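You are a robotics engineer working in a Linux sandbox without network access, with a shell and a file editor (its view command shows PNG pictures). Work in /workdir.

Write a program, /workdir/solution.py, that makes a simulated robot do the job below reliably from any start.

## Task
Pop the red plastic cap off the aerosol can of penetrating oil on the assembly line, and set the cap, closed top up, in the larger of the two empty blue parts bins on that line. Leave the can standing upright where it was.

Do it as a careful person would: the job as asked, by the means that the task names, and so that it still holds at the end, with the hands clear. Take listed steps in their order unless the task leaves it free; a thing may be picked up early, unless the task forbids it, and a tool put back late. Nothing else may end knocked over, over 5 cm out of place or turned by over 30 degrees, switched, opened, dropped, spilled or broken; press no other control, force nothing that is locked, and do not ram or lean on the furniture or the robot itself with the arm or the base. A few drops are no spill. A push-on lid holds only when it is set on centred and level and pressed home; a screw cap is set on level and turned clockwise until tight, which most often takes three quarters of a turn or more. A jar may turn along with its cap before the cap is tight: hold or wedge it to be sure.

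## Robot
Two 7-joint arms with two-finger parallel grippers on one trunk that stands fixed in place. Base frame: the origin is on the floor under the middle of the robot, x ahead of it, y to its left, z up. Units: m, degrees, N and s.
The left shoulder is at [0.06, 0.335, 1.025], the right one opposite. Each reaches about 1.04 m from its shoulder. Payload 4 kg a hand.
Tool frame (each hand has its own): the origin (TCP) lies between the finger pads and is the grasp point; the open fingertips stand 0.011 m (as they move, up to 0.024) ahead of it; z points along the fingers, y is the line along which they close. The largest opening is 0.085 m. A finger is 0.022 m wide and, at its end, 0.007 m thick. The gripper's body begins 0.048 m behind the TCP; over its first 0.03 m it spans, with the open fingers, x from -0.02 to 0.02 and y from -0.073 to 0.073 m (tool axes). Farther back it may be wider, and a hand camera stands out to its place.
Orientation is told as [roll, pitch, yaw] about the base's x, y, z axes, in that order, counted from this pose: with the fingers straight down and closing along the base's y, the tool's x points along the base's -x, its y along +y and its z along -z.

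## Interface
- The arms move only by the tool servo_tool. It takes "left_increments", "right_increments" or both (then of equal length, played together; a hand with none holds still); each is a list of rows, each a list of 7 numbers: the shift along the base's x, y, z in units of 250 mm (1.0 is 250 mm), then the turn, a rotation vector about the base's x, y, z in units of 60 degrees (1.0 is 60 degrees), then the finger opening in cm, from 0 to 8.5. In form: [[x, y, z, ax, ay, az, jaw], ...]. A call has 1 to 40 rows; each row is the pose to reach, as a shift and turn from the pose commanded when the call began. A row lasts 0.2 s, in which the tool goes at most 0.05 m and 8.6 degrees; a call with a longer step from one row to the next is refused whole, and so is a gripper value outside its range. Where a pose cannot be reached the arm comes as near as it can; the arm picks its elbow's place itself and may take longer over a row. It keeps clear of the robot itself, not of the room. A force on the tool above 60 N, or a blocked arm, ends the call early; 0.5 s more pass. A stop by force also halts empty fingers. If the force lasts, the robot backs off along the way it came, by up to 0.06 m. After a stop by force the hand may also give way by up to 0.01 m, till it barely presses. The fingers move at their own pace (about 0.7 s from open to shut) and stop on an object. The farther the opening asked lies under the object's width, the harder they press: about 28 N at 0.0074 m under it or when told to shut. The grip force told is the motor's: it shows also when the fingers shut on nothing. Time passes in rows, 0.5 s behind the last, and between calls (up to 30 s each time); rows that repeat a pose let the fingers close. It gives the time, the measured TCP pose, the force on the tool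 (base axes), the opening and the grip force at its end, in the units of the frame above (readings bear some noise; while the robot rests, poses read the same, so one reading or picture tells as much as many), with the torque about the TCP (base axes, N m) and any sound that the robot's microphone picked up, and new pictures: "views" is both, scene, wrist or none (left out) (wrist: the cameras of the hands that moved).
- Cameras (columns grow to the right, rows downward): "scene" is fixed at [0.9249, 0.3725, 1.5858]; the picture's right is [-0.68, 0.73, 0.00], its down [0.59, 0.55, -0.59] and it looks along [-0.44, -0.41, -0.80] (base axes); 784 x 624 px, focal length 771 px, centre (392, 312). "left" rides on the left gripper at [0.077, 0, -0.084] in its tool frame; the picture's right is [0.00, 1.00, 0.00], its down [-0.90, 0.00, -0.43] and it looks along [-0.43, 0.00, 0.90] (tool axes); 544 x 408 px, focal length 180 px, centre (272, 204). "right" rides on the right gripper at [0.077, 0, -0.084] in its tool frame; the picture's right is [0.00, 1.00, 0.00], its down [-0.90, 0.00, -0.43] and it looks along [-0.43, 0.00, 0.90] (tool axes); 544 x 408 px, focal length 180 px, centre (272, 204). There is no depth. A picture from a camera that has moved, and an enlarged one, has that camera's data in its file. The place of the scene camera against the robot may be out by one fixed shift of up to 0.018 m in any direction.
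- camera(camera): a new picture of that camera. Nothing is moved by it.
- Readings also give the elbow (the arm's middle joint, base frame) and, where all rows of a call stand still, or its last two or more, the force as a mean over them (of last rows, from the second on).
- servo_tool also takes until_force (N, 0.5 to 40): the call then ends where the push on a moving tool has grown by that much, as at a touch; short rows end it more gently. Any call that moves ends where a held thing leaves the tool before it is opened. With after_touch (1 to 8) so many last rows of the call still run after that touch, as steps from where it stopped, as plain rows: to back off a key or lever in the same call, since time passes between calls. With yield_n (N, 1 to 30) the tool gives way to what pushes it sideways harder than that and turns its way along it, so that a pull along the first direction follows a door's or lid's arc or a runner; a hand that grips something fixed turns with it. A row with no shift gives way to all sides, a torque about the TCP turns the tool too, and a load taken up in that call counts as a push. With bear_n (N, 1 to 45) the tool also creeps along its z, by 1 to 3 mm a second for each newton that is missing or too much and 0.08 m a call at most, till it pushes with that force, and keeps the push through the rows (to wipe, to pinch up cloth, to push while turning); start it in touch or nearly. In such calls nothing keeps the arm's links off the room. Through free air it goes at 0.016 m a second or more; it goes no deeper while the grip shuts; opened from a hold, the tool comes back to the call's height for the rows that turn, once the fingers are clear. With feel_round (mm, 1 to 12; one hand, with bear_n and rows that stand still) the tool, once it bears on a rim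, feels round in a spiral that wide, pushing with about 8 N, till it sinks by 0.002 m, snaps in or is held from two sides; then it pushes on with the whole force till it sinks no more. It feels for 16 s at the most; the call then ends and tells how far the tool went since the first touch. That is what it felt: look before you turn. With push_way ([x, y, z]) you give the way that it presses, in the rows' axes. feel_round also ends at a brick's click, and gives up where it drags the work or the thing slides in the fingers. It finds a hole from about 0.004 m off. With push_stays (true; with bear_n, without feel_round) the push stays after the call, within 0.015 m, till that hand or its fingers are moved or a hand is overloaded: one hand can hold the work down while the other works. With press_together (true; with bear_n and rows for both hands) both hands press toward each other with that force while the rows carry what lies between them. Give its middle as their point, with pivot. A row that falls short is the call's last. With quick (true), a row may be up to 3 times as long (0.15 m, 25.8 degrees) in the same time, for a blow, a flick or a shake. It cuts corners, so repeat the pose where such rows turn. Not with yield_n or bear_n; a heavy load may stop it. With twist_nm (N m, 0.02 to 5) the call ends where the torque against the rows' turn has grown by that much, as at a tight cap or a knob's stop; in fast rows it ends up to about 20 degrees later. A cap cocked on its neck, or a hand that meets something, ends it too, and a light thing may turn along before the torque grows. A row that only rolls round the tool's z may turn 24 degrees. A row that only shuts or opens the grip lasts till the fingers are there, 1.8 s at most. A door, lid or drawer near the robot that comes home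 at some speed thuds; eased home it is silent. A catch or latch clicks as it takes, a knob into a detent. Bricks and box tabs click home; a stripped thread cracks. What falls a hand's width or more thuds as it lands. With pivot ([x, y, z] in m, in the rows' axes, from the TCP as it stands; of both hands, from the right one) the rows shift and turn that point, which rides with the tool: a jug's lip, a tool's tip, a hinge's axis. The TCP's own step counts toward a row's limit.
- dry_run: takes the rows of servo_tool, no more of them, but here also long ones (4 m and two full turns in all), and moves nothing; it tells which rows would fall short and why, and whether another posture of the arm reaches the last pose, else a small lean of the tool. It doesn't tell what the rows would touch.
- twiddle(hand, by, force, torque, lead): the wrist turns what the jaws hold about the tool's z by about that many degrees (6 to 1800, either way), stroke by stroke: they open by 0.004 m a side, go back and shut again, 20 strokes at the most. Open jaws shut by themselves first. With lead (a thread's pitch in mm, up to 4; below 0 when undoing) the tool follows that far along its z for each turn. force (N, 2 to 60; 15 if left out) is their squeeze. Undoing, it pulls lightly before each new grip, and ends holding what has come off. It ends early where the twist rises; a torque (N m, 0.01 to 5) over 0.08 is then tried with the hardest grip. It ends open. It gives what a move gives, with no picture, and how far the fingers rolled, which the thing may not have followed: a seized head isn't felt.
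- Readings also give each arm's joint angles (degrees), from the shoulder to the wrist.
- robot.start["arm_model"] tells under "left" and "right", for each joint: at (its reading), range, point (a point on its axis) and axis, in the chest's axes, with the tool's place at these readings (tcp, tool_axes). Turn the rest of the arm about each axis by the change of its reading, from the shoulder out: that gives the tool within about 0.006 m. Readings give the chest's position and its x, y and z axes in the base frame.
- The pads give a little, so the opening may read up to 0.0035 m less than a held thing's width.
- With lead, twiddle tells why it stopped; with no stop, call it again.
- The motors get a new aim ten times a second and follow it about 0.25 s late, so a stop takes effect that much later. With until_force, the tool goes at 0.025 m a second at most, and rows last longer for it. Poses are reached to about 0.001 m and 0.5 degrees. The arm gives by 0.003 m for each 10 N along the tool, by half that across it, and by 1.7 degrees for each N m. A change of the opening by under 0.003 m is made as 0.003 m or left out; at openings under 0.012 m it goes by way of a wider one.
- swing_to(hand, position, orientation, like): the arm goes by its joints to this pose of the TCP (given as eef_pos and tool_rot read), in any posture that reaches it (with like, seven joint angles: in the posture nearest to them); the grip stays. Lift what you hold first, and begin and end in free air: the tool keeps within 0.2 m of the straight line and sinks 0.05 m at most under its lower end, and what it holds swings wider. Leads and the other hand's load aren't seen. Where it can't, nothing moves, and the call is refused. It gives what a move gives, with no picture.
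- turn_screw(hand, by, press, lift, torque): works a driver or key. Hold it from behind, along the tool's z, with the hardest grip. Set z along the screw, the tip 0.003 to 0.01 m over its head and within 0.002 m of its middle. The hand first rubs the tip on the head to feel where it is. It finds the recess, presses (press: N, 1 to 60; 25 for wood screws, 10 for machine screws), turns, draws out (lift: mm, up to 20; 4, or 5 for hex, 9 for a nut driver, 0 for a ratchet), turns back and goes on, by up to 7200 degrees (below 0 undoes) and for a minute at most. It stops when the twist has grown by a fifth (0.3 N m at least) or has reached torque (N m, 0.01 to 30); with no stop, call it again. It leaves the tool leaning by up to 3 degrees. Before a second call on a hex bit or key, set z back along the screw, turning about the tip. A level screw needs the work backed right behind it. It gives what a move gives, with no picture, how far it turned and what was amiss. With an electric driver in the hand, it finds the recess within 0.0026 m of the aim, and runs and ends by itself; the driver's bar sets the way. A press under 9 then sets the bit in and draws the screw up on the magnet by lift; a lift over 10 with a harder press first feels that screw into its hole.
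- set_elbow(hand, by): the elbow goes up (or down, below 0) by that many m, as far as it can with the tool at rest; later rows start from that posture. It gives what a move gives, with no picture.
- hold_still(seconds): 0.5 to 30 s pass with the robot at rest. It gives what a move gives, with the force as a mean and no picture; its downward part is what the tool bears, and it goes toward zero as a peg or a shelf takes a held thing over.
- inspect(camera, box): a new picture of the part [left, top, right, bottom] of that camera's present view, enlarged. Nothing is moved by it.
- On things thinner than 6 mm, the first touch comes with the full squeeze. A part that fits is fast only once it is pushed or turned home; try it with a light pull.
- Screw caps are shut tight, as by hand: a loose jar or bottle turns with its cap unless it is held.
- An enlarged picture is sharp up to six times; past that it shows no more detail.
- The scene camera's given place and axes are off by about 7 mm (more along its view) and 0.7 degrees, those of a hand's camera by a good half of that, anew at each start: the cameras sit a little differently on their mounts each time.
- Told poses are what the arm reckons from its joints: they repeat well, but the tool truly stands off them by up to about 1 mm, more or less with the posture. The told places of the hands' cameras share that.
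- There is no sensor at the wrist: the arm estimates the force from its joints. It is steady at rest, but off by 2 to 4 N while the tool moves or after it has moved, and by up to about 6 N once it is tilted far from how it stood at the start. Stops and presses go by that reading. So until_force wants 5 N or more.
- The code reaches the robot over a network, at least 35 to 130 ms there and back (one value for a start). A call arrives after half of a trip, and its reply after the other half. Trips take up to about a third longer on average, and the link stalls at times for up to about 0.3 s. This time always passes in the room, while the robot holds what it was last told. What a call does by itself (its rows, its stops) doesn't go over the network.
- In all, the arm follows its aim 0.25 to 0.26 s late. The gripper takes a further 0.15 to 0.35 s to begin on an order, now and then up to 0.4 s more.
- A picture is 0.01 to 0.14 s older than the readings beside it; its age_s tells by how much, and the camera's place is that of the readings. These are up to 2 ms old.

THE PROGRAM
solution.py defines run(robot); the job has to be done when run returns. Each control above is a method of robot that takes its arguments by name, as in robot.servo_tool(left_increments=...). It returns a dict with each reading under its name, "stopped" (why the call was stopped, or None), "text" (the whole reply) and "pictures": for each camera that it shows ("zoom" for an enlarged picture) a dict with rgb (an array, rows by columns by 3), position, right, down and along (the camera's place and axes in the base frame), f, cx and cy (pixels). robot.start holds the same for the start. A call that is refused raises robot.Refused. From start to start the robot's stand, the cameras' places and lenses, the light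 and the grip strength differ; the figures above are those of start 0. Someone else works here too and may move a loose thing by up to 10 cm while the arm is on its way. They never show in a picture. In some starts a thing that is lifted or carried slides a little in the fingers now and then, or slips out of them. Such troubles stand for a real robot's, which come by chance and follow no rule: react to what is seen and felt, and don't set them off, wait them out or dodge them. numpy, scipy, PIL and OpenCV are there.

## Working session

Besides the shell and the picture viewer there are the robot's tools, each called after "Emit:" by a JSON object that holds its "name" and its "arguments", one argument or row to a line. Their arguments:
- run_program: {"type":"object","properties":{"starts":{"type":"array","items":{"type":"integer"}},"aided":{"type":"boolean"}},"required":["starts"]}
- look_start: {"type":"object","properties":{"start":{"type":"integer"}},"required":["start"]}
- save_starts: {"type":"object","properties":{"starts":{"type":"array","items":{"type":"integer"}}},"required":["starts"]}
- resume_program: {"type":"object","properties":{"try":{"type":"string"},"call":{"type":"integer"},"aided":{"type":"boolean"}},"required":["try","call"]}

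Start 0 reads:
clock: 0.0
left_eef_pos: [0.4147, 0.1988, 1.0743]
left_tool_rot: [0.0, 0.0, 0.0]
left_force: [0.0, 0.0, 0.0]
left_wrist_torque: [0.0, 0.0, 0.0]
left_gripper_width: 0.0851
left_grip_force: 0.1
left_joint angles: [-3.7, 11.4, -29.4, 90.1, 5.7, 80.0, 153.8]
left_elbow: [0.1399, 0.3411, 1.438]
right_eef_pos: [0.432, -0.1579, 1.0775]
right_tool_rot: [0.0, 0.0, 0.0]
right_force: [0.0, 0.0, 0.0]
right_wrist_torque: [0.0, 0.0, 0.0]
right_gripper_width: 0.0851
right_grip_force: 0.0
right_joint angles: [-5.1, 17.9, -41.3, 83.9, 11.8, 82.5, 143.7]
right_elbow: [0.1839, -0.348, 1.426]
chest position: [0.0001, 0.0, 1.0248]
chest axes: [[1.0, 0.0, 0.0], [0.0, 1.0, 0.0], [0.0, 0.0, 1.0]]
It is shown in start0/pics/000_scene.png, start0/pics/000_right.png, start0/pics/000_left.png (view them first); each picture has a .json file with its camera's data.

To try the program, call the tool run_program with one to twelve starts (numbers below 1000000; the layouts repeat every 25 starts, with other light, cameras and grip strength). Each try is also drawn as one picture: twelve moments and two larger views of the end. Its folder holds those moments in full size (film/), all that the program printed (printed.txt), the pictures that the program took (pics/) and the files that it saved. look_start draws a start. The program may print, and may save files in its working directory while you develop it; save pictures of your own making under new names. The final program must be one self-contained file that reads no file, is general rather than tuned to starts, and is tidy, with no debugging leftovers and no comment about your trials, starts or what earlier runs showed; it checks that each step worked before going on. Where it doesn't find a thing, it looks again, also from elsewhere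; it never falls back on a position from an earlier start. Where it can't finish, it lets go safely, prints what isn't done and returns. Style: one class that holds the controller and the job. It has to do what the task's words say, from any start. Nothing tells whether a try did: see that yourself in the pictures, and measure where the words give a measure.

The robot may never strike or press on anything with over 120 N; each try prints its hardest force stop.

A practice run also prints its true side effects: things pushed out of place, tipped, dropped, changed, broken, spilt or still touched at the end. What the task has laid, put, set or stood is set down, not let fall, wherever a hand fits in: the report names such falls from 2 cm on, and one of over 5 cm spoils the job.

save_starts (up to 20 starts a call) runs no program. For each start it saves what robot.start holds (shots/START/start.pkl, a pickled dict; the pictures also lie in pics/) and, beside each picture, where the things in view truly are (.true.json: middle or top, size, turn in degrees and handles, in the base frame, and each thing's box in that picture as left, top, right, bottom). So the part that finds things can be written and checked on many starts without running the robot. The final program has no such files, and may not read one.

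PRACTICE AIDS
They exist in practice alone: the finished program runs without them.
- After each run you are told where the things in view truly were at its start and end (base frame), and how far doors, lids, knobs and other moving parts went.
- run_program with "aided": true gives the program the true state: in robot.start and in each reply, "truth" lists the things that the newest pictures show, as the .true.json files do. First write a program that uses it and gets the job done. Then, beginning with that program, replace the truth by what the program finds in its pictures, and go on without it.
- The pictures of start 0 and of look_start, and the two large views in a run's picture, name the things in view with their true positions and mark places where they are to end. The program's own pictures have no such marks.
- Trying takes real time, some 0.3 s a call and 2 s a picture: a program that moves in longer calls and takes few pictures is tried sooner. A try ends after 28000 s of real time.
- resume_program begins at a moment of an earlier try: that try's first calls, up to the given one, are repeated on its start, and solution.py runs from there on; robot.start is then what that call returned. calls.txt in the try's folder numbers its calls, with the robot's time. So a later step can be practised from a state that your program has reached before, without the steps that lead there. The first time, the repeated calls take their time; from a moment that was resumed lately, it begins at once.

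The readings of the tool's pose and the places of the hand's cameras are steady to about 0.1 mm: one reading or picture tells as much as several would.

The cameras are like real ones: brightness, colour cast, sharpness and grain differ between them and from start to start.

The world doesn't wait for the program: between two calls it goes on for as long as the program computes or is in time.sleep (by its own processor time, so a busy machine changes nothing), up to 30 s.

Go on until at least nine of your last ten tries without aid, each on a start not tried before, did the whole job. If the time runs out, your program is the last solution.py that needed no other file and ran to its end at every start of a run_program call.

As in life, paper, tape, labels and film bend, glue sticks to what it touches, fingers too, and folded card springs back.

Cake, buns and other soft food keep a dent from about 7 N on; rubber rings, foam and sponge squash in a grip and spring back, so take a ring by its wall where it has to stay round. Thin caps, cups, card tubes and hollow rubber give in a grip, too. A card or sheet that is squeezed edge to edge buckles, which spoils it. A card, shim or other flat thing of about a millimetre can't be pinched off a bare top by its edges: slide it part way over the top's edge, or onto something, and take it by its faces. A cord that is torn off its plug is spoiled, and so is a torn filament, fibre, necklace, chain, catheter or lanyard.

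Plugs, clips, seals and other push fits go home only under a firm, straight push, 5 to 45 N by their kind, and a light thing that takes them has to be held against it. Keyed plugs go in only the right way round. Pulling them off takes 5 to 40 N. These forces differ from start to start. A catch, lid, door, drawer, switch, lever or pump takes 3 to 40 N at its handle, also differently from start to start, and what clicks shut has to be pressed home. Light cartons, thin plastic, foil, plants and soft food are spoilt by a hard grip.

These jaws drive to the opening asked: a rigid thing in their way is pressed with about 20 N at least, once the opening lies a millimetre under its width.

```bash
cd /workdir; ls -laR . | head -50; cat start0/pics/*.json; nproc; free -g; python3 -V
```

```text
.:
total 16
drwxr-xr-x  4 agent agent 4096 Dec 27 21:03 .
drwxr-xr-x 22 root  root  4096 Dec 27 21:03 ..
drwxr-xr-x  2 agent agent 4096 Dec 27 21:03 pics
drwxr-xr-x  3 agent agent 4096 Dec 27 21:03 start0

./pics:
total 8
drwxr-xr-x 2 agent agent 4096 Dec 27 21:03 .
drwxr-xr-x 4 agent agent 4096 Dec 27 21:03 ..

./start0:
total 12
drwxr-xr-x 3 agent agent 4096 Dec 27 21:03 .
drwxr-xr-x 4 agent agent 4096 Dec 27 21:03 ..
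drwxr-xr-x 2 agent agent 4096 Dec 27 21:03 pics

./start0/pics:
total 1232
drwxr-xr-x 2 agent agent   4096 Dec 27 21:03 .
drwxr-xr-x 3 agent agent   4096 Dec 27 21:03 ..
-rw-r--r-- 1 agent agent    192 Jan  1  1970 000_left.json
-rw-r--r-- 1 agent agent 281883 Jan  1  1970 000_left.png
-rw-r--r-- 1 agent agent    195 Jan  1  1970 000_right.json
-rw-r--r-- 1 agent agent 294037 Jan  1  1970 000_right.png
-rw-r--r-- 1 agent agent    197 Jan  1  1970 000_scene.json
-rw-r--r-- 1 agent agent 663127 Jan  1  1970 000_scene.png
{"position": [0.3381, 0.199, 1.1587], "right": [0.0013, 1.0, 0.0009], "down": [0.9024, -0.0016, 0.431], "along": [0.431, 0.0003, -0.9024], "f": 180.2, "cx": 272.0, "cy": 204.0, "age_s": 0.033}{"position": [0.3551, -0.1578, 1.1626], "right": [0.0008, 1.0, 0.0005], "down": [0.9025, -0.001, 0.4306], "along": [0.4306, 0.0002, -0.9025], "f": 180.2, "cx": 272.0, "cy": 204.0, "age_s": 0.031}{"position": [0.9249, 0.3725, 1.5858], "right": [-0.6808, 0.7325, 0.0], "down": [0.5888, 0.5472, -0.5949], "along": [-0.4357, -0.405, -0.8038], "f": 770.8, "cx": 392.0, "cy": 312.0, "age_s": 0.042}2
               total        used        free      shared  buff/cache   available
Mem:               3           0           3           0           0           3
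Swap:              0           0           0
Python 3.13.15
```

View /workdir/start0/pics/000_scene.png

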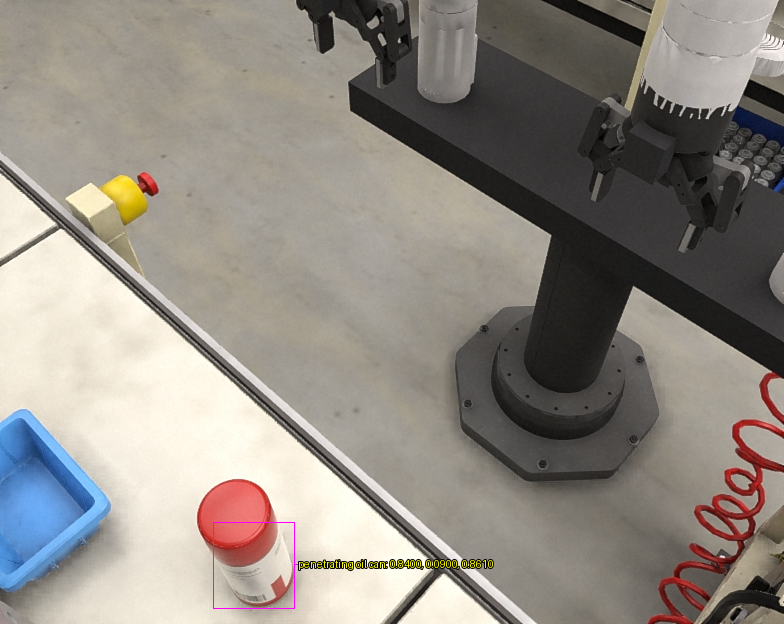

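View /workdir/start0/pics/000_right.png

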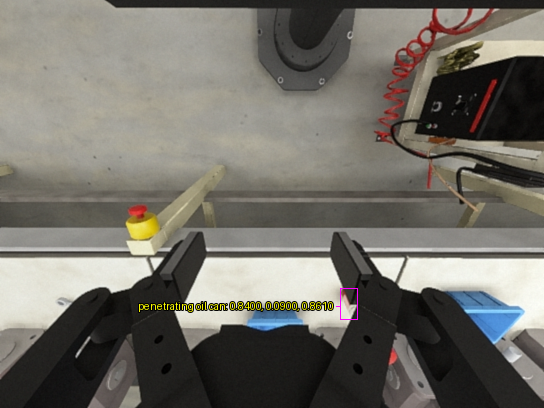

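View /workdir/start0/pics/000_left.png

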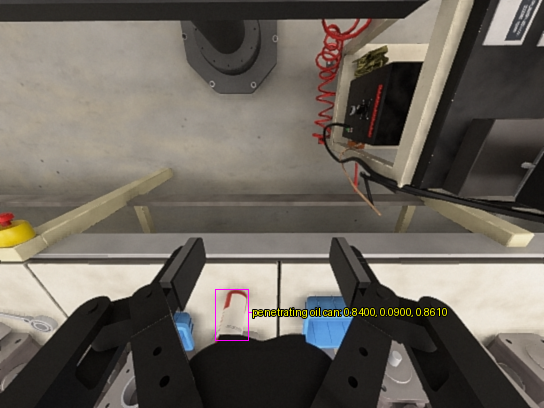

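Emit:
{"name": "save_starts", "arguments": {
  "starts": [0,1,2,3,4,5,6,7,8,9,10,11,12,13,14,15,16,17,18,19]
}}

```text
shots/0: start.pkl, pics/000_scene.true.json, pics/000_right.true.json, pics/000_left.true.json
shots/1: start.pkl, pics/000_scene.true.json, pics/000_right.true.json, pics/000_left.true.json
shots/2: start.pkl, pics/000_scene.true.json, pics/000_right.true.json, pics/000_left.true.json
shots/3: start.pkl, pics/000_scene.true.json, pics/000_right.true.json, pics/000_left.true.json
shots/4: start.pkl, pics/000_scene.true.json, pics/000_right.true.json, pics/000_left.true.json
shots/5: start.pkl, pics/000_scene.true.json, pics/000_right.true.json, pics/000_left.true.json
shots/6: start.pkl, pics/000_scene.true.json, pics/000_right.true.json, pics/000_left.true.json
shots/7: start.pkl, pics/000_scene.true.json, pics/000_right.true.json, pics/000_left.true.json
shots/8: start.pkl, pics/000_scene.true.json, pics/000_right.true.json, pics/000_left.true.json
shots/9: start.pkl, pics/000_scene.true.json, pics/000_right.true.json, pics/000_left.true.json
shots/10: start.pkl, pics/000_scene.true.json, pics/000_right.true.json, pics/000_left.true.json
shots/11: start.pkl, pics/000_scene.true.json, pics/000_right.true.json, pics/000_left.true.json
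shots/12: start.pkl, pics/000_scene.true.json, pics/000_right.true.json, pics/000_left.true.json
shots/13: start.pkl, pics/000_scene.true.json, pics/000_right.true.json, pics/000_left.true.json
shots/14: start.pkl, pics/000_scene.true.json, pics/000_right.true.json, pics/000_left.true.json
shots/15: start.pkl, pics/000_scene.true.json, pics/000_right.true.json, pics/000_left.true.json
shots/16: start.pkl, pics/000_scene.true.json, pics/000_right.true.json, pics/000_left.true.json
shots/17: start.pkl, pics/000_scene.true.json, pics/000_right.true.json, pics/000_left.true.json
shots/18: start.pkl, pics/000_scene.true.json, pics/000_right.true.json, pics/000_left.true.json
shots/19: start.pkl, pics/000_scene.true.json, pics/000_right.true.json, pics/000_left.true.json
```

Emit:
{"name": "look_start", "arguments": {
  "start": 1
}}

```text
clock: 0.0
left_eef_pos: [0.4151, 0.1971, 1.152]
left_tool_rot: [0.0, 0.1, 0.0]
left_force: [0.0, 0.0, 0.0]
left_wrist_torque: [0.0, 0.0, 0.0]
left_gripper_width: 0.0852
left_grip_force: 0.1
left_joint angles: [4.3, 10.1, -20.1, 76.6, 3.4, 94.1, 156.1]
left_elbow: [0.1321, 0.3298, 1.439]
right_eef_pos: [0.424, -0.1802, 1.0756]
right_tool_rot: [-0.1, -0.1, 0.1]
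right_force: [0.0, 0.0, 0.0]
right_wrist_torque: [0.0, 0.0, 0.0]
right_gripper_width: 0.0852
right_grip_force: 0.1
right_joint angles: [-8.0, 15.2, -39.9, 87.1, 10.0, 81.2, 147.6]
right_elbow: [0.1649, -0.352, 1.4321]
chest position: [0.0002, -0.0, 1.0249]
chest axes: [[1.0, 0.0, 0.0], [0.0, 1.0, 0.0], [0.0, 0.0, 1.0]]
pictures: runs/002_start1/pics/000_scene.png, runs/002_start1/pics/000_right.png, runs/002_start1/pics/000_left.png
```

Emit:
{"name": "save_starts", "arguments": {
  "starts": [20,21,22,23,24]
}}

```text
shots/20: start.pkl, pics/000_scene.true.json, pics/000_right.true.json, pics/000_left.true.json
shots/21: start.pkl, pics/000_scene.true.json, pics/000_right.true.json, pics/000_left.true.json
shots/22: start.pkl, pics/000_scene.true.json, pics/000_right.true.json, pics/000_left.true.json
shots/23: start.pkl, pics/000_scene.true.json, pics/000_right.true.json, pics/000_left.true.json
shots/24: start.pkl, pics/000_scene.true.json, pics/000_right.true.json, pics/000_left.true.json
```

```bash
cd /workdir; ls shots/0 shots/0/pics; cat shots/0/pics/*.true.json; python3 -c "
import pickle
d=pickle.load(open('shots/0/start.pkl','rb'))
for k,v in d.items():
    if k=='pictures':
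        for c,p in v.items(): print(c,{a:(b.shape if a=='rgb' else b) for a,b in p.items()})
    else: print(k,repr(v))
"
```

```text
shots/0:
pics
start.pkl

shots/0/pics:
000_left.json
000_left.png
000_left.true.json
000_right.json
000_right.png
000_right.true.json
000_scene.json
000_scene.png
000_scene.true.json
{"time_s": 0.0, "things": [{"name": "penetrating oil can", "centre": [0.84, 0.09, 0.861], "size": [0.066, 0.066, 0.162], "yaw": 0.0, "tilt": 0, "foot_top_z": [0.78, 0.941], "box": [215, 289, 248, 340]}]}{"time_s": 0.0, "things": [{"name": "penetrating oil can", "centre": [0.84, 0.09, 0.861], "size": [0.066, 0.066, 0.162], "yaw": 0.0, "tilt": 0, "foot_top_z": [0.78, 0.941], "box": [340, 288, 357, 319]}]}{"time_s": 0.0, "things": [{"name": "penetrating oil can", "centre": [0.84, 0.09, 0.861], "size": [0.066, 0.066, 0.162], "yaw": 0.0, "tilt": 0, "foot_top_z": [0.78, 0.941], "box": [213, 522, 294, 608]}]}stopped None
text 'clock: 0.0\nleft_eef_pos: [0.4147, 0.1988, 1.0743]\nleft_tool_rot: [0.0, 0.0, 0.0]\nleft_force: [0.0, 0.0, 0.0]\nleft_wrist_torque: [0.0, 0.0, 0.0]\nleft_gripper_width: 0.0851\nleft_grip_force: 0.1\nleft_joint angles: [-3.7, 11.4, -29.4, 90.1, 5.7, 80.0, 153.8]\nleft_elbow: [0.1399, 0.3411, 1.438]\nright_eef_pos: [0.432, -0.1579, 1.0775]\nright_tool_rot: [0.0, 0.0, 0.0]\nright_force: [0.0, 0.0, 0.0]\nright_wrist_torque: [0.0, 0.0, 0.0]\nright_gripper_width: 0.0851\nright_grip_force: 0.0\nright_joint angles: [-5.1, 17.9, -41.3, 83.9, 11.8, 82.5, 143.7]\nright_elbow: [0.1839, -0.348, 1.426]\nchest position: [0.0001, 0.0, 1.0248]\nchest axes: [[1.0, 0.0, 0.0], [0.0, 1.0, 0.0], [0.0, 0.0, 1.0]]'
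clock 0.0
left_eef_pos [0.4147, 0.1988, 1.0743]
left_tool_rot [0.0, 0.0, 0.0]
left_force [0.0, 0.0, 0.0]
left_wrist_torque [0.0, 0.0, 0.0]
left_gripper_width 0.0851
left_grip_force 0.1
left_joint angles [-3.7, 11.4, -29.4, 90.1, 5.7, 80.0, 153.8]
left_elbow [0.1399, 0.3411, 1.438]
right_eef_pos [0.432, -0.1579, 1.0775]
right_tool_rot [0.0, 0.0, 0.0]
right_force [0.0, 0.0, 0.0]
right_wrist_torque [0.0, 0.0, 0.0]
right_gripper_width 0.0851
right_grip_force 0.0
right_joint angles [-5.1, 17.9, -41.3, 83.9, 11.8, 82.5, 143.7]
right_elbow [0.1839, -0.348, 1.426]
chest position [0.0001, 0.0, 1.0248]
chest axes [[1.0, 0.0, 0.0], [0.0, 1.0, 0.0], [0.0, 0.0, 1.0]]
scene {'position': array([0.9249, 0.3725, 1.5858]), 'right': array([-0.6808,  0.7325,  0.    ]), 'down': array([ 0.5888,  0.5472, -0.5949]), 'along': array([-0.4357, -0.405 , -0.8038]), 'f': 770.8, 'cx': 392.0, 'cy': 312.0, 'age_s': 0.042, 'rgb': (624, 784, 3)}
right {'position': array([ 0.3551, -0.1578,  1.1626]), 'right': array([8.e-04, 1.e+00, 5.e-04]), 'down': array([ 0.9025, -0.001 ,  0.4306]), 'along': array([ 4.306e-01,  2.000e-04, -9.025e-01]), 'f': 180.2, 'cx': 272.0, 'cy': 204.0, 'age_s': 0.031, 'rgb': (408, 544, 3)}
left {'position': array([0.3381, 0.199 , 1.1587]), 'right': array([1.3e-03, 1.0e+00, 9.0e-04]), 'down': array([ 0.9024, -0.0016,  0.431 ]), 'along': array([ 4.310e-01,  3.000e-04, -9.024e-01]), 'f': 180.2, 'cx': 272.0, 'cy': 204.0, 'age_s': 0.033, 'rgb': (408, 544, 3)}
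arm_model {'left': {'at': [-3.7, 11.41, -29.43, 90.1, 5.72, 79.96, 153.77], 'range': [[-175.0, 175.0], [-126.0, 126.0], [-175.0, 175.0], [2.0, 145.0], [-175.0, 175.0], [-117.0, 117.0], [-175.0, 175.0]], 'point': [[0.06, 0.33, -0.1284], [0.0597, 0.3354, 0.0], [0.1008, 0.3444, 0.2062], [0.1396, 0.3414, 0.4131], [0.321, 0.2449, 0.3774], [0.4145, 0.1987, 0.359], [0.4146, 0.1986, 0.1915]], 'axis': [[0.0, 0.0, -1.0], [-0.0646, 0.9979, 0.0], [0.1974, 0.0128, 0.9802], [0.4244, 0.9003, -0.0972], [0.8833, -0.4352, -0.1741], [0.4421, 0.897, 0.0009], [0.0007, 0.0006, -1.0]], 'slides': [False, False, False, False, False, False, False], 'tcp': [0.4147, 0.1987, 0.0495], 'tool_axes': [[-1.0, 0.0002, -0.0007], [0.0002, 1.0, 0.0006], [0.0007, 0.0006, -1.0]]}, 'right': {'at': [-5.14, 17.92, -41.31, 83.94, 11.82, 82.54, 143.69], 'range': [[-175.0, 175.0], [-126.0, 126.0], [-175.0, 175.0], [2.0, 145.0], [-175.0, 175.0], [-117.0, 117.0], [-175.0, 175.0]], 'point': [[0.06, -0.33, -0.1284], [0.0595, -0.3354, 0.0], [0.1234, -0.3475, 0.2002], [0.1843, -0.3482, 0.4016], [0.3473, -0.2206, 0.376], [0.4318, -0.1583, 0.3623], [0.4318, -0.1581, 0.1948]], 'axis': [[0.0, 0.0, 1.0], [0.0895, 0.996, 0.0], [-0.3065, 0.0276, -0.9515], [-0.5584, 0.8043, 0.2031], [-0.799, -0.5873, 0.1294], [-0.5923, 0.8057, 0.0], [-0.0004, -0.0003, 1.0]], 'slides': [False, False, False, False, False, False, False], 'tcp': [0.4319, -0.158, 0.0528], 'tool_axes': [[-1.0, -0.0002, -0.0004], [-0.0002, 1.0, 0.0003], [0.0004, 0.0003, -1.0]]}}
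```

```bash
cd /workdir; cat > sheet.py <<'E'
import pickle,json,numpy as np
from PIL import Image,ImageDraw
for cam,(w,h) in dict(scene=(392,312),left=(408,306),right=(408,306)).items():
    S=Image.new('RGB',(w*5,h*5))
    for s in range(25):
        d=pickle.load(open(f'shots/{s}/start.pkl','rb'))
        im=Image.fromarray(d['pictures'][cam]['rgb']).resize((w,h),Image.LANCZOS)
        ImageDraw.Draw(im).text((4,4),str(s),fill=(255,0,255))
        S.paste(im,(w*(s%5),h*(s//5)))
    S.save(f'sheet_{cam}.png')
for s in range(25):
    d=pickle.load(open(f'shots/{s}/start.pkl','rb'))
    T={}
    for c in ['scene','left','right']:
        for t in json.load(open(f'shots/{s}/pics/000_{c}.true.json'))['things']: T[t['name']]=t
    p=d['pictures']['scene']
    print(s,d['left_eef_pos'],d['right_eef_pos'],d['chest position'],p['position'],p['along'],p['f'],d['pictures']['left']['f'])
    for t in T.values(): print('     ',t)
E
python3 sheet.py
```

```text
0 [0.4147, 0.1988, 1.0743] [0.432, -0.1579, 1.0775] [0.0001, 0.0, 1.0248] [0.9249 0.3725 1.5858] [-0.4357 -0.405  -0.8038] 770.8 180.2
      {'name': 'penetrating oil can', 'centre': [0.84, 0.09, 0.861], 'size': [0.066, 0.066, 0.162], 'yaw': 0.0, 'tilt': 0, 'foot_top_z': [0.78, 0.941], 'box': [340, 288, 357, 319]}
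1 [0.4151, 0.1971, 1.152] [0.424, -0.1802, 1.0756] [0.0002, -0.0, 1.0249] [0.1028 0.6781 1.724 ] [ 0.5024 -0.6251 -0.5974] 857.2 180.2
      {'name': 'penetrating oil can', 'centre': [0.94, 0.09, 0.861], 'size': [0.066, 0.066, 0.162], 'yaw': 0.0, 'tilt': 0, 'foot_top_z': [0.78, 0.941], 'box': [344, 308, 367, 349]}
2 [0.4725, 0.2684, 1.0764] [0.3619, -0.1017, 1.1586] [0.0, 0.0001, 1.0249] [ 1.0634 -0.4057  1.4737] [-0.5526  0.5734 -0.6048] 825.1 180.2
      {'name': 'penetrating oil can', 'centre': [0.89, 0.09, 0.861], 'size': [0.066, 0.066, 0.162], 'yaw': 0.0, 'tilt': 0, 'foot_top_z': [0.78, 0.941], 'box': [314, 291, 344, 334]}
      {'name': 'marking machine head', 'centre': [0.465, 0.699, 0.972], 'moves': 'slides', 'axis': [0.0, 0.0, -1.0], 'now': 0.0, 'shut_open': [-0.007, 0.022]}
3 [0.3979, 0.2305, 1.1552] [0.4346, -0.1477, 1.1296] [0.0, -0.0, 1.0249] [ 1.0197 -0.488   1.4017] [-0.5435  0.6902 -0.4777] 857.2 180.2
      {'name': 'penetrating oil can', 'centre': [0.84, 0.09, 0.861], 'size': [0.066, 0.066, 0.162], 'yaw': 0.0, 'tilt': 0, 'foot_top_z': [0.78, 0.941], 'box': [335, 271, 360, 317]}
4 [0.422, 0.1828, 1.1576] [0.3663, -0.0861, 1.1357] [0.0001, -0.0, 1.0249] [0.715  0.6738 1.4789] [-0.0591 -0.8128 -0.5796] 768.1 180.2
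      {'name': 'penetrating oil can', 'centre': [0.94, 0.09, 0.861], 'size': [0.066, 0.066, 0.162], 'yaw': 0.0, 'tilt': 0, 'foot_top_z': [0.78, 0.941], 'box': [309, 305, 338, 348]}
5 [0.4157, 0.1962, 1.1342] [0.4412, -0.1293, 1.0956] [-0.0001, -0.0001, 1.0248] [ 0.736  -0.3981  1.6289] [-0.1257  0.6507 -0.7489] 837.9 180.2
      {'name': 'penetrating oil can', 'centre': [0.89, 0.09, 0.861], 'size': [0.066, 0.066, 0.162], 'yaw': 0.0, 'tilt': 0, 'foot_top_z': [0.78, 0.941], 'box': [331, 291, 368, 343]}
6 [0.4169, 0.1932, 1.1032] [0.4492, -0.097, 1.0962] [-0.0001, -0.0001, 1.025] [ 1.0248 -0.3335  1.4814] [-0.5532  0.5382 -0.6358] 857.2 180.2
      {'name': 'penetrating oil can', 'centre': [0.84, 0.09, 0.861], 'size': [0.066, 0.066, 0.162], 'yaw': 0.0, 'tilt': 0, 'foot_top_z': [0.78, 0.941], 'box': [323, 276, 362, 329]}
7 [0.3372, 0.1658, 1.1755] [0.3664, -0.085, 1.1494] [-0.0, 0.0001, 1.0247] [ 1.066  -0.4168  1.5332] [-0.5146  0.603  -0.6096] 812.1 180.2
      {'name': 'penetrating oil can', 'centre': [0.94, 0.09, 0.861], 'size': [0.066, 0.066, 0.162], 'yaw': 0.0, 'tilt': 0, 'foot_top_z': [0.78, 0.941], 'box': [308, 301, 333, 332]}
8 [0.4787, 0.2571, 1.0775] [0.3622, -0.1016, 1.1653] [0.0, 0.0001, 1.0248] [ 0.9757 -0.3865  1.5642] [-0.454   0.5548 -0.6972] 783.9 180.2
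      {'name': 'penetrating oil can', 'centre': [0.89, 0.09, 0.861], 'size': [0.066, 0.066, 0.162], 'yaw': 0.0, 'tilt': 0, 'foot_top_z': [0.78, 0.941], 'box': [314, 287, 342, 329]}
9 [0.385, 0.25, 1.1738] [0.4479, -0.1066, 1.0526] [0.0, -0.0001, 1.0248] [0.7454 0.5519 1.6044] [-0.2113 -0.6172 -0.7579] 791.3 180.2
      {'name': 'penetrating oil can', 'centre': [0.84, 0.09, 0.861], 'size': [0.066, 0.066, 0.162], 'yaw': 0.0, 'tilt': 0, 'foot_top_z': [0.78, 0.941], 'box': [328, 287, 359, 345]}
10 [0.4132, 0.2014, 1.1072] [0.441, -0.1293, 1.121] [-0.0001, -0.0001, 1.0249] [ 0.6726 -0.4471  1.6111] [-4.000e-04  6.771e-01 -7.359e-01] 817.3 180.2
      {'name': 'penetrating oil can', 'centre': [0.94, 0.09, 0.861], 'size': [0.066, 0.066, 0.162], 'yaw': 0.0, 'tilt': 0, 'foot_top_z': [0.78, 0.941], 'box': [326, 294, 360, 342]}
11 [0.4005, 0.2264, 1.1148] [0.4382, -0.1392, 1.1099] [-0.0, -0.0, 1.0248] [ 0.7794 -0.5066  1.5296] [-0.1915  0.7559 -0.6261] 824.2 180.2
      {'name': 'penetrating oil can', 'centre': [0.89, 0.09, 0.861], 'size': [0.066, 0.066, 0.162], 'yaw': 0.0, 'tilt': 0, 'foot_top_z': [0.78, 0.941], 'box': [332, 285, 369, 334]}
12 [0.3429, 0.1545, 1.178] [0.4328, -0.1535, 1.0985] [0.0, -0.0001, 1.0247] [ 1.1021 -0.5522  1.4094] [-0.529   0.719  -0.4507] 836.8 180.2
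      {'name': 'penetrating oil can', 'centre': [0.94, 0.09, 0.861], 'size': [0.066, 0.066, 0.162], 'yaw': 0.0, 'tilt': 0, 'foot_top_z': [0.78, 0.941], 'box': [331, 299, 352, 332]}
13 [0.421, 0.1852, 1.074] [0.3625, -0.1002, 1.1474] [0.0, -0.0001, 1.0249] [ 1.0231 -0.2577  1.6131] [-0.5055  0.3862 -0.7715] 857.2 180.2
      {'name': 'penetrating oil can', 'centre': [0.89, 0.09, 0.861], 'size': [0.066, 0.066, 0.162], 'yaw': 0.0, 'tilt': 0, 'foot_top_z': [0.78, 0.941], 'box': [314, 291, 344, 335]}
14 [0.4181, 0.1906, 1.1197] [0.4411, -0.1295, 1.0837] [-0.0, -0.0, 1.0247] [1.0845 0.4961 1.4803] [-0.5277 -0.5488 -0.6483] 857.2 180.2
      {'name': 'penetrating oil can', 'centre': [0.94, 0.09, 0.861], 'size': [0.066, 0.066, 0.162], 'yaw': 0.0, 'tilt': 0, 'foot_top_z': [0.78, 0.941], 'box': [326, 302, 351, 350]}
15 [0.346, 0.1488, 1.1635] [0.443, -0.1218, 1.1235] [-0.0, -0.0002, 1.0248] [ 0.9806 -0.5664  1.3981] [-0.4283  0.7799 -0.4564] 857.2 180.2
      {'name': 'penetrating oil can', 'centre': [0.89, 0.09, 0.861], 'size': [0.066, 0.066, 0.162], 'yaw': 0.0, 'tilt': 0, 'foot_top_z': [0.78, 0.941], 'box': [327, 284, 365, 334]}
16 [0.4236, 0.1786, 1.0858] [0.4224, -0.1798, 1.1523] [0.0, -0.0002, 1.0248] [0.8144 0.6705 1.3975] [-0.1862 -0.85   -0.4927] 758.6 180.2
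      {'name': 'penetrating oil can', 'centre': [0.94, 0.09, 0.861], 'size': [0.066, 0.066, 0.162], 'yaw': 0.0, 'tilt': 0, 'foot_top_z': [0.78, 0.941], 'box': [336, 288, 365, 331]}
17 [0.4147, 0.1982, 1.1088] [0.4449, -0.1173, 1.1354] [0.0001, -0.0, 1.0248] [0.9286 0.6064 1.4152] [-0.3918 -0.7421 -0.5438] 826.8 180.2
      {'name': 'penetrating oil can', 'centre': [0.89, 0.09, 0.861], 'size': [0.066, 0.066, 0.162], 'yaw': 0.0, 'tilt': 0, 'foot_top_z': [0.78, 0.941], 'box': [321, 280, 355, 326]}
18 [0.387, 0.2479, 1.1486] [0.3562, -0.12, 1.1676] [-0.0, -0.0, 1.0248] [ 0.6206 -0.5255  1.5805] [-0.0057  0.7723 -0.6353] 722.4 180.2
      {'name': 'penetrating oil can', 'centre': [0.94, 0.09, 0.861], 'size': [0.066, 0.066, 0.162], 'yaw': 0.0, 'tilt': 0, 'foot_top_z': [0.78, 0.941], 'box': [317, 300, 345, 341]}
19 [0.4137, 0.2012, 1.1251] [0.4386, -0.1381, 1.0989] [0.0001, -0.0001, 1.0249] [ 1.0712 -0.4755  1.3957] [-0.5547  0.671  -0.4921] 857.2 180.2
      {'name': 'penetrating oil can', 'centre': [0.89, 0.09, 0.861], 'size': [0.066, 0.066, 0.162], 'yaw': 0.0, 'tilt': 0, 'foot_top_z': [0.78, 0.941], 'box': [334, 291, 373, 342]}
20 [0.4199, 0.1879, 1.1235] [0.442, -0.1261, 1.1201] [0.0001, -0.0, 1.0249] [ 0.7162 -0.616   1.4182] [-0.0701  0.8743 -0.4802] 825.9 180.2
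      {'name': 'penetrating oil can', 'centre': [0.94, 0.09, 0.861], 'size': [0.066, 0.066, 0.162], 'yaw': 0.0, 'tilt': 0, 'foot_top_z': [0.78, 0.941], 'box': [324, 293, 358, 341]}
21 [0.4094, 0.2091, 1.1133] [0.4498, -0.0944, 1.1136] [-0.0001, -0.0001, 1.0248] [0.9304 0.5441 1.509 ] [-0.3921 -0.6334 -0.6671] 828.6 180.2
      {'name': 'penetrating oil can', 'centre': [0.89, 0.09, 0.861], 'size': [0.066, 0.066, 0.162], 'yaw': 0.0, 'tilt': 0, 'foot_top_z': [0.78, 0.941], 'box': [317, 284, 351, 332]}
22 [0.4171, 0.1941, 1.1461] [0.3634, -0.0962, 1.1442] [-0.0001, 0.0001, 1.0247] [ 0.6197 -0.5692  1.4688] [-0.0246  0.8385 -0.5444] 782.9 180.2
      {'name': 'penetrating oil can', 'centre': [0.89, 0.09, 0.861], 'size': [0.066, 0.066, 0.162], 'yaw': 0.0, 'tilt': 0, 'foot_top_z': [0.78, 0.941], 'box': [313, 295, 343, 340]}
23 [0.3909, 0.2421, 1.1167] [0.4282, -0.1689, 1.1513] [-0.0002, -0.0, 1.0247] [ 1.0746 -0.3009  1.5807] [-0.58    0.4232 -0.696 ] 857.2 180.2
      {'name': 'penetrating oil can', 'centre': [0.89, 0.09, 0.861], 'size': [0.066, 0.066, 0.162], 'yaw': 0.0, 'tilt': 0, 'foot_top_z': [0.78, 0.941], 'box': [335, 281, 357, 323]}
24 [0.327, 0.185, 1.1828] [0.4405, -0.1321, 1.1083] [-0.0001, 0.0001, 1.0247] [ 1.4288 -0.5678  1.5864] [-0.6942  0.5388 -0.4773] 857.2 180.2
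      {'name': 'penetrating oil can', 'centre': [0.89, 0.09, 0.861], 'size': [0.066, 0.066, 0.162], 'yaw': 0.0, 'tilt': 0, 'foot_top_z': [0.78, 0.941], 'box': [326, 286, 361, 336]}
```

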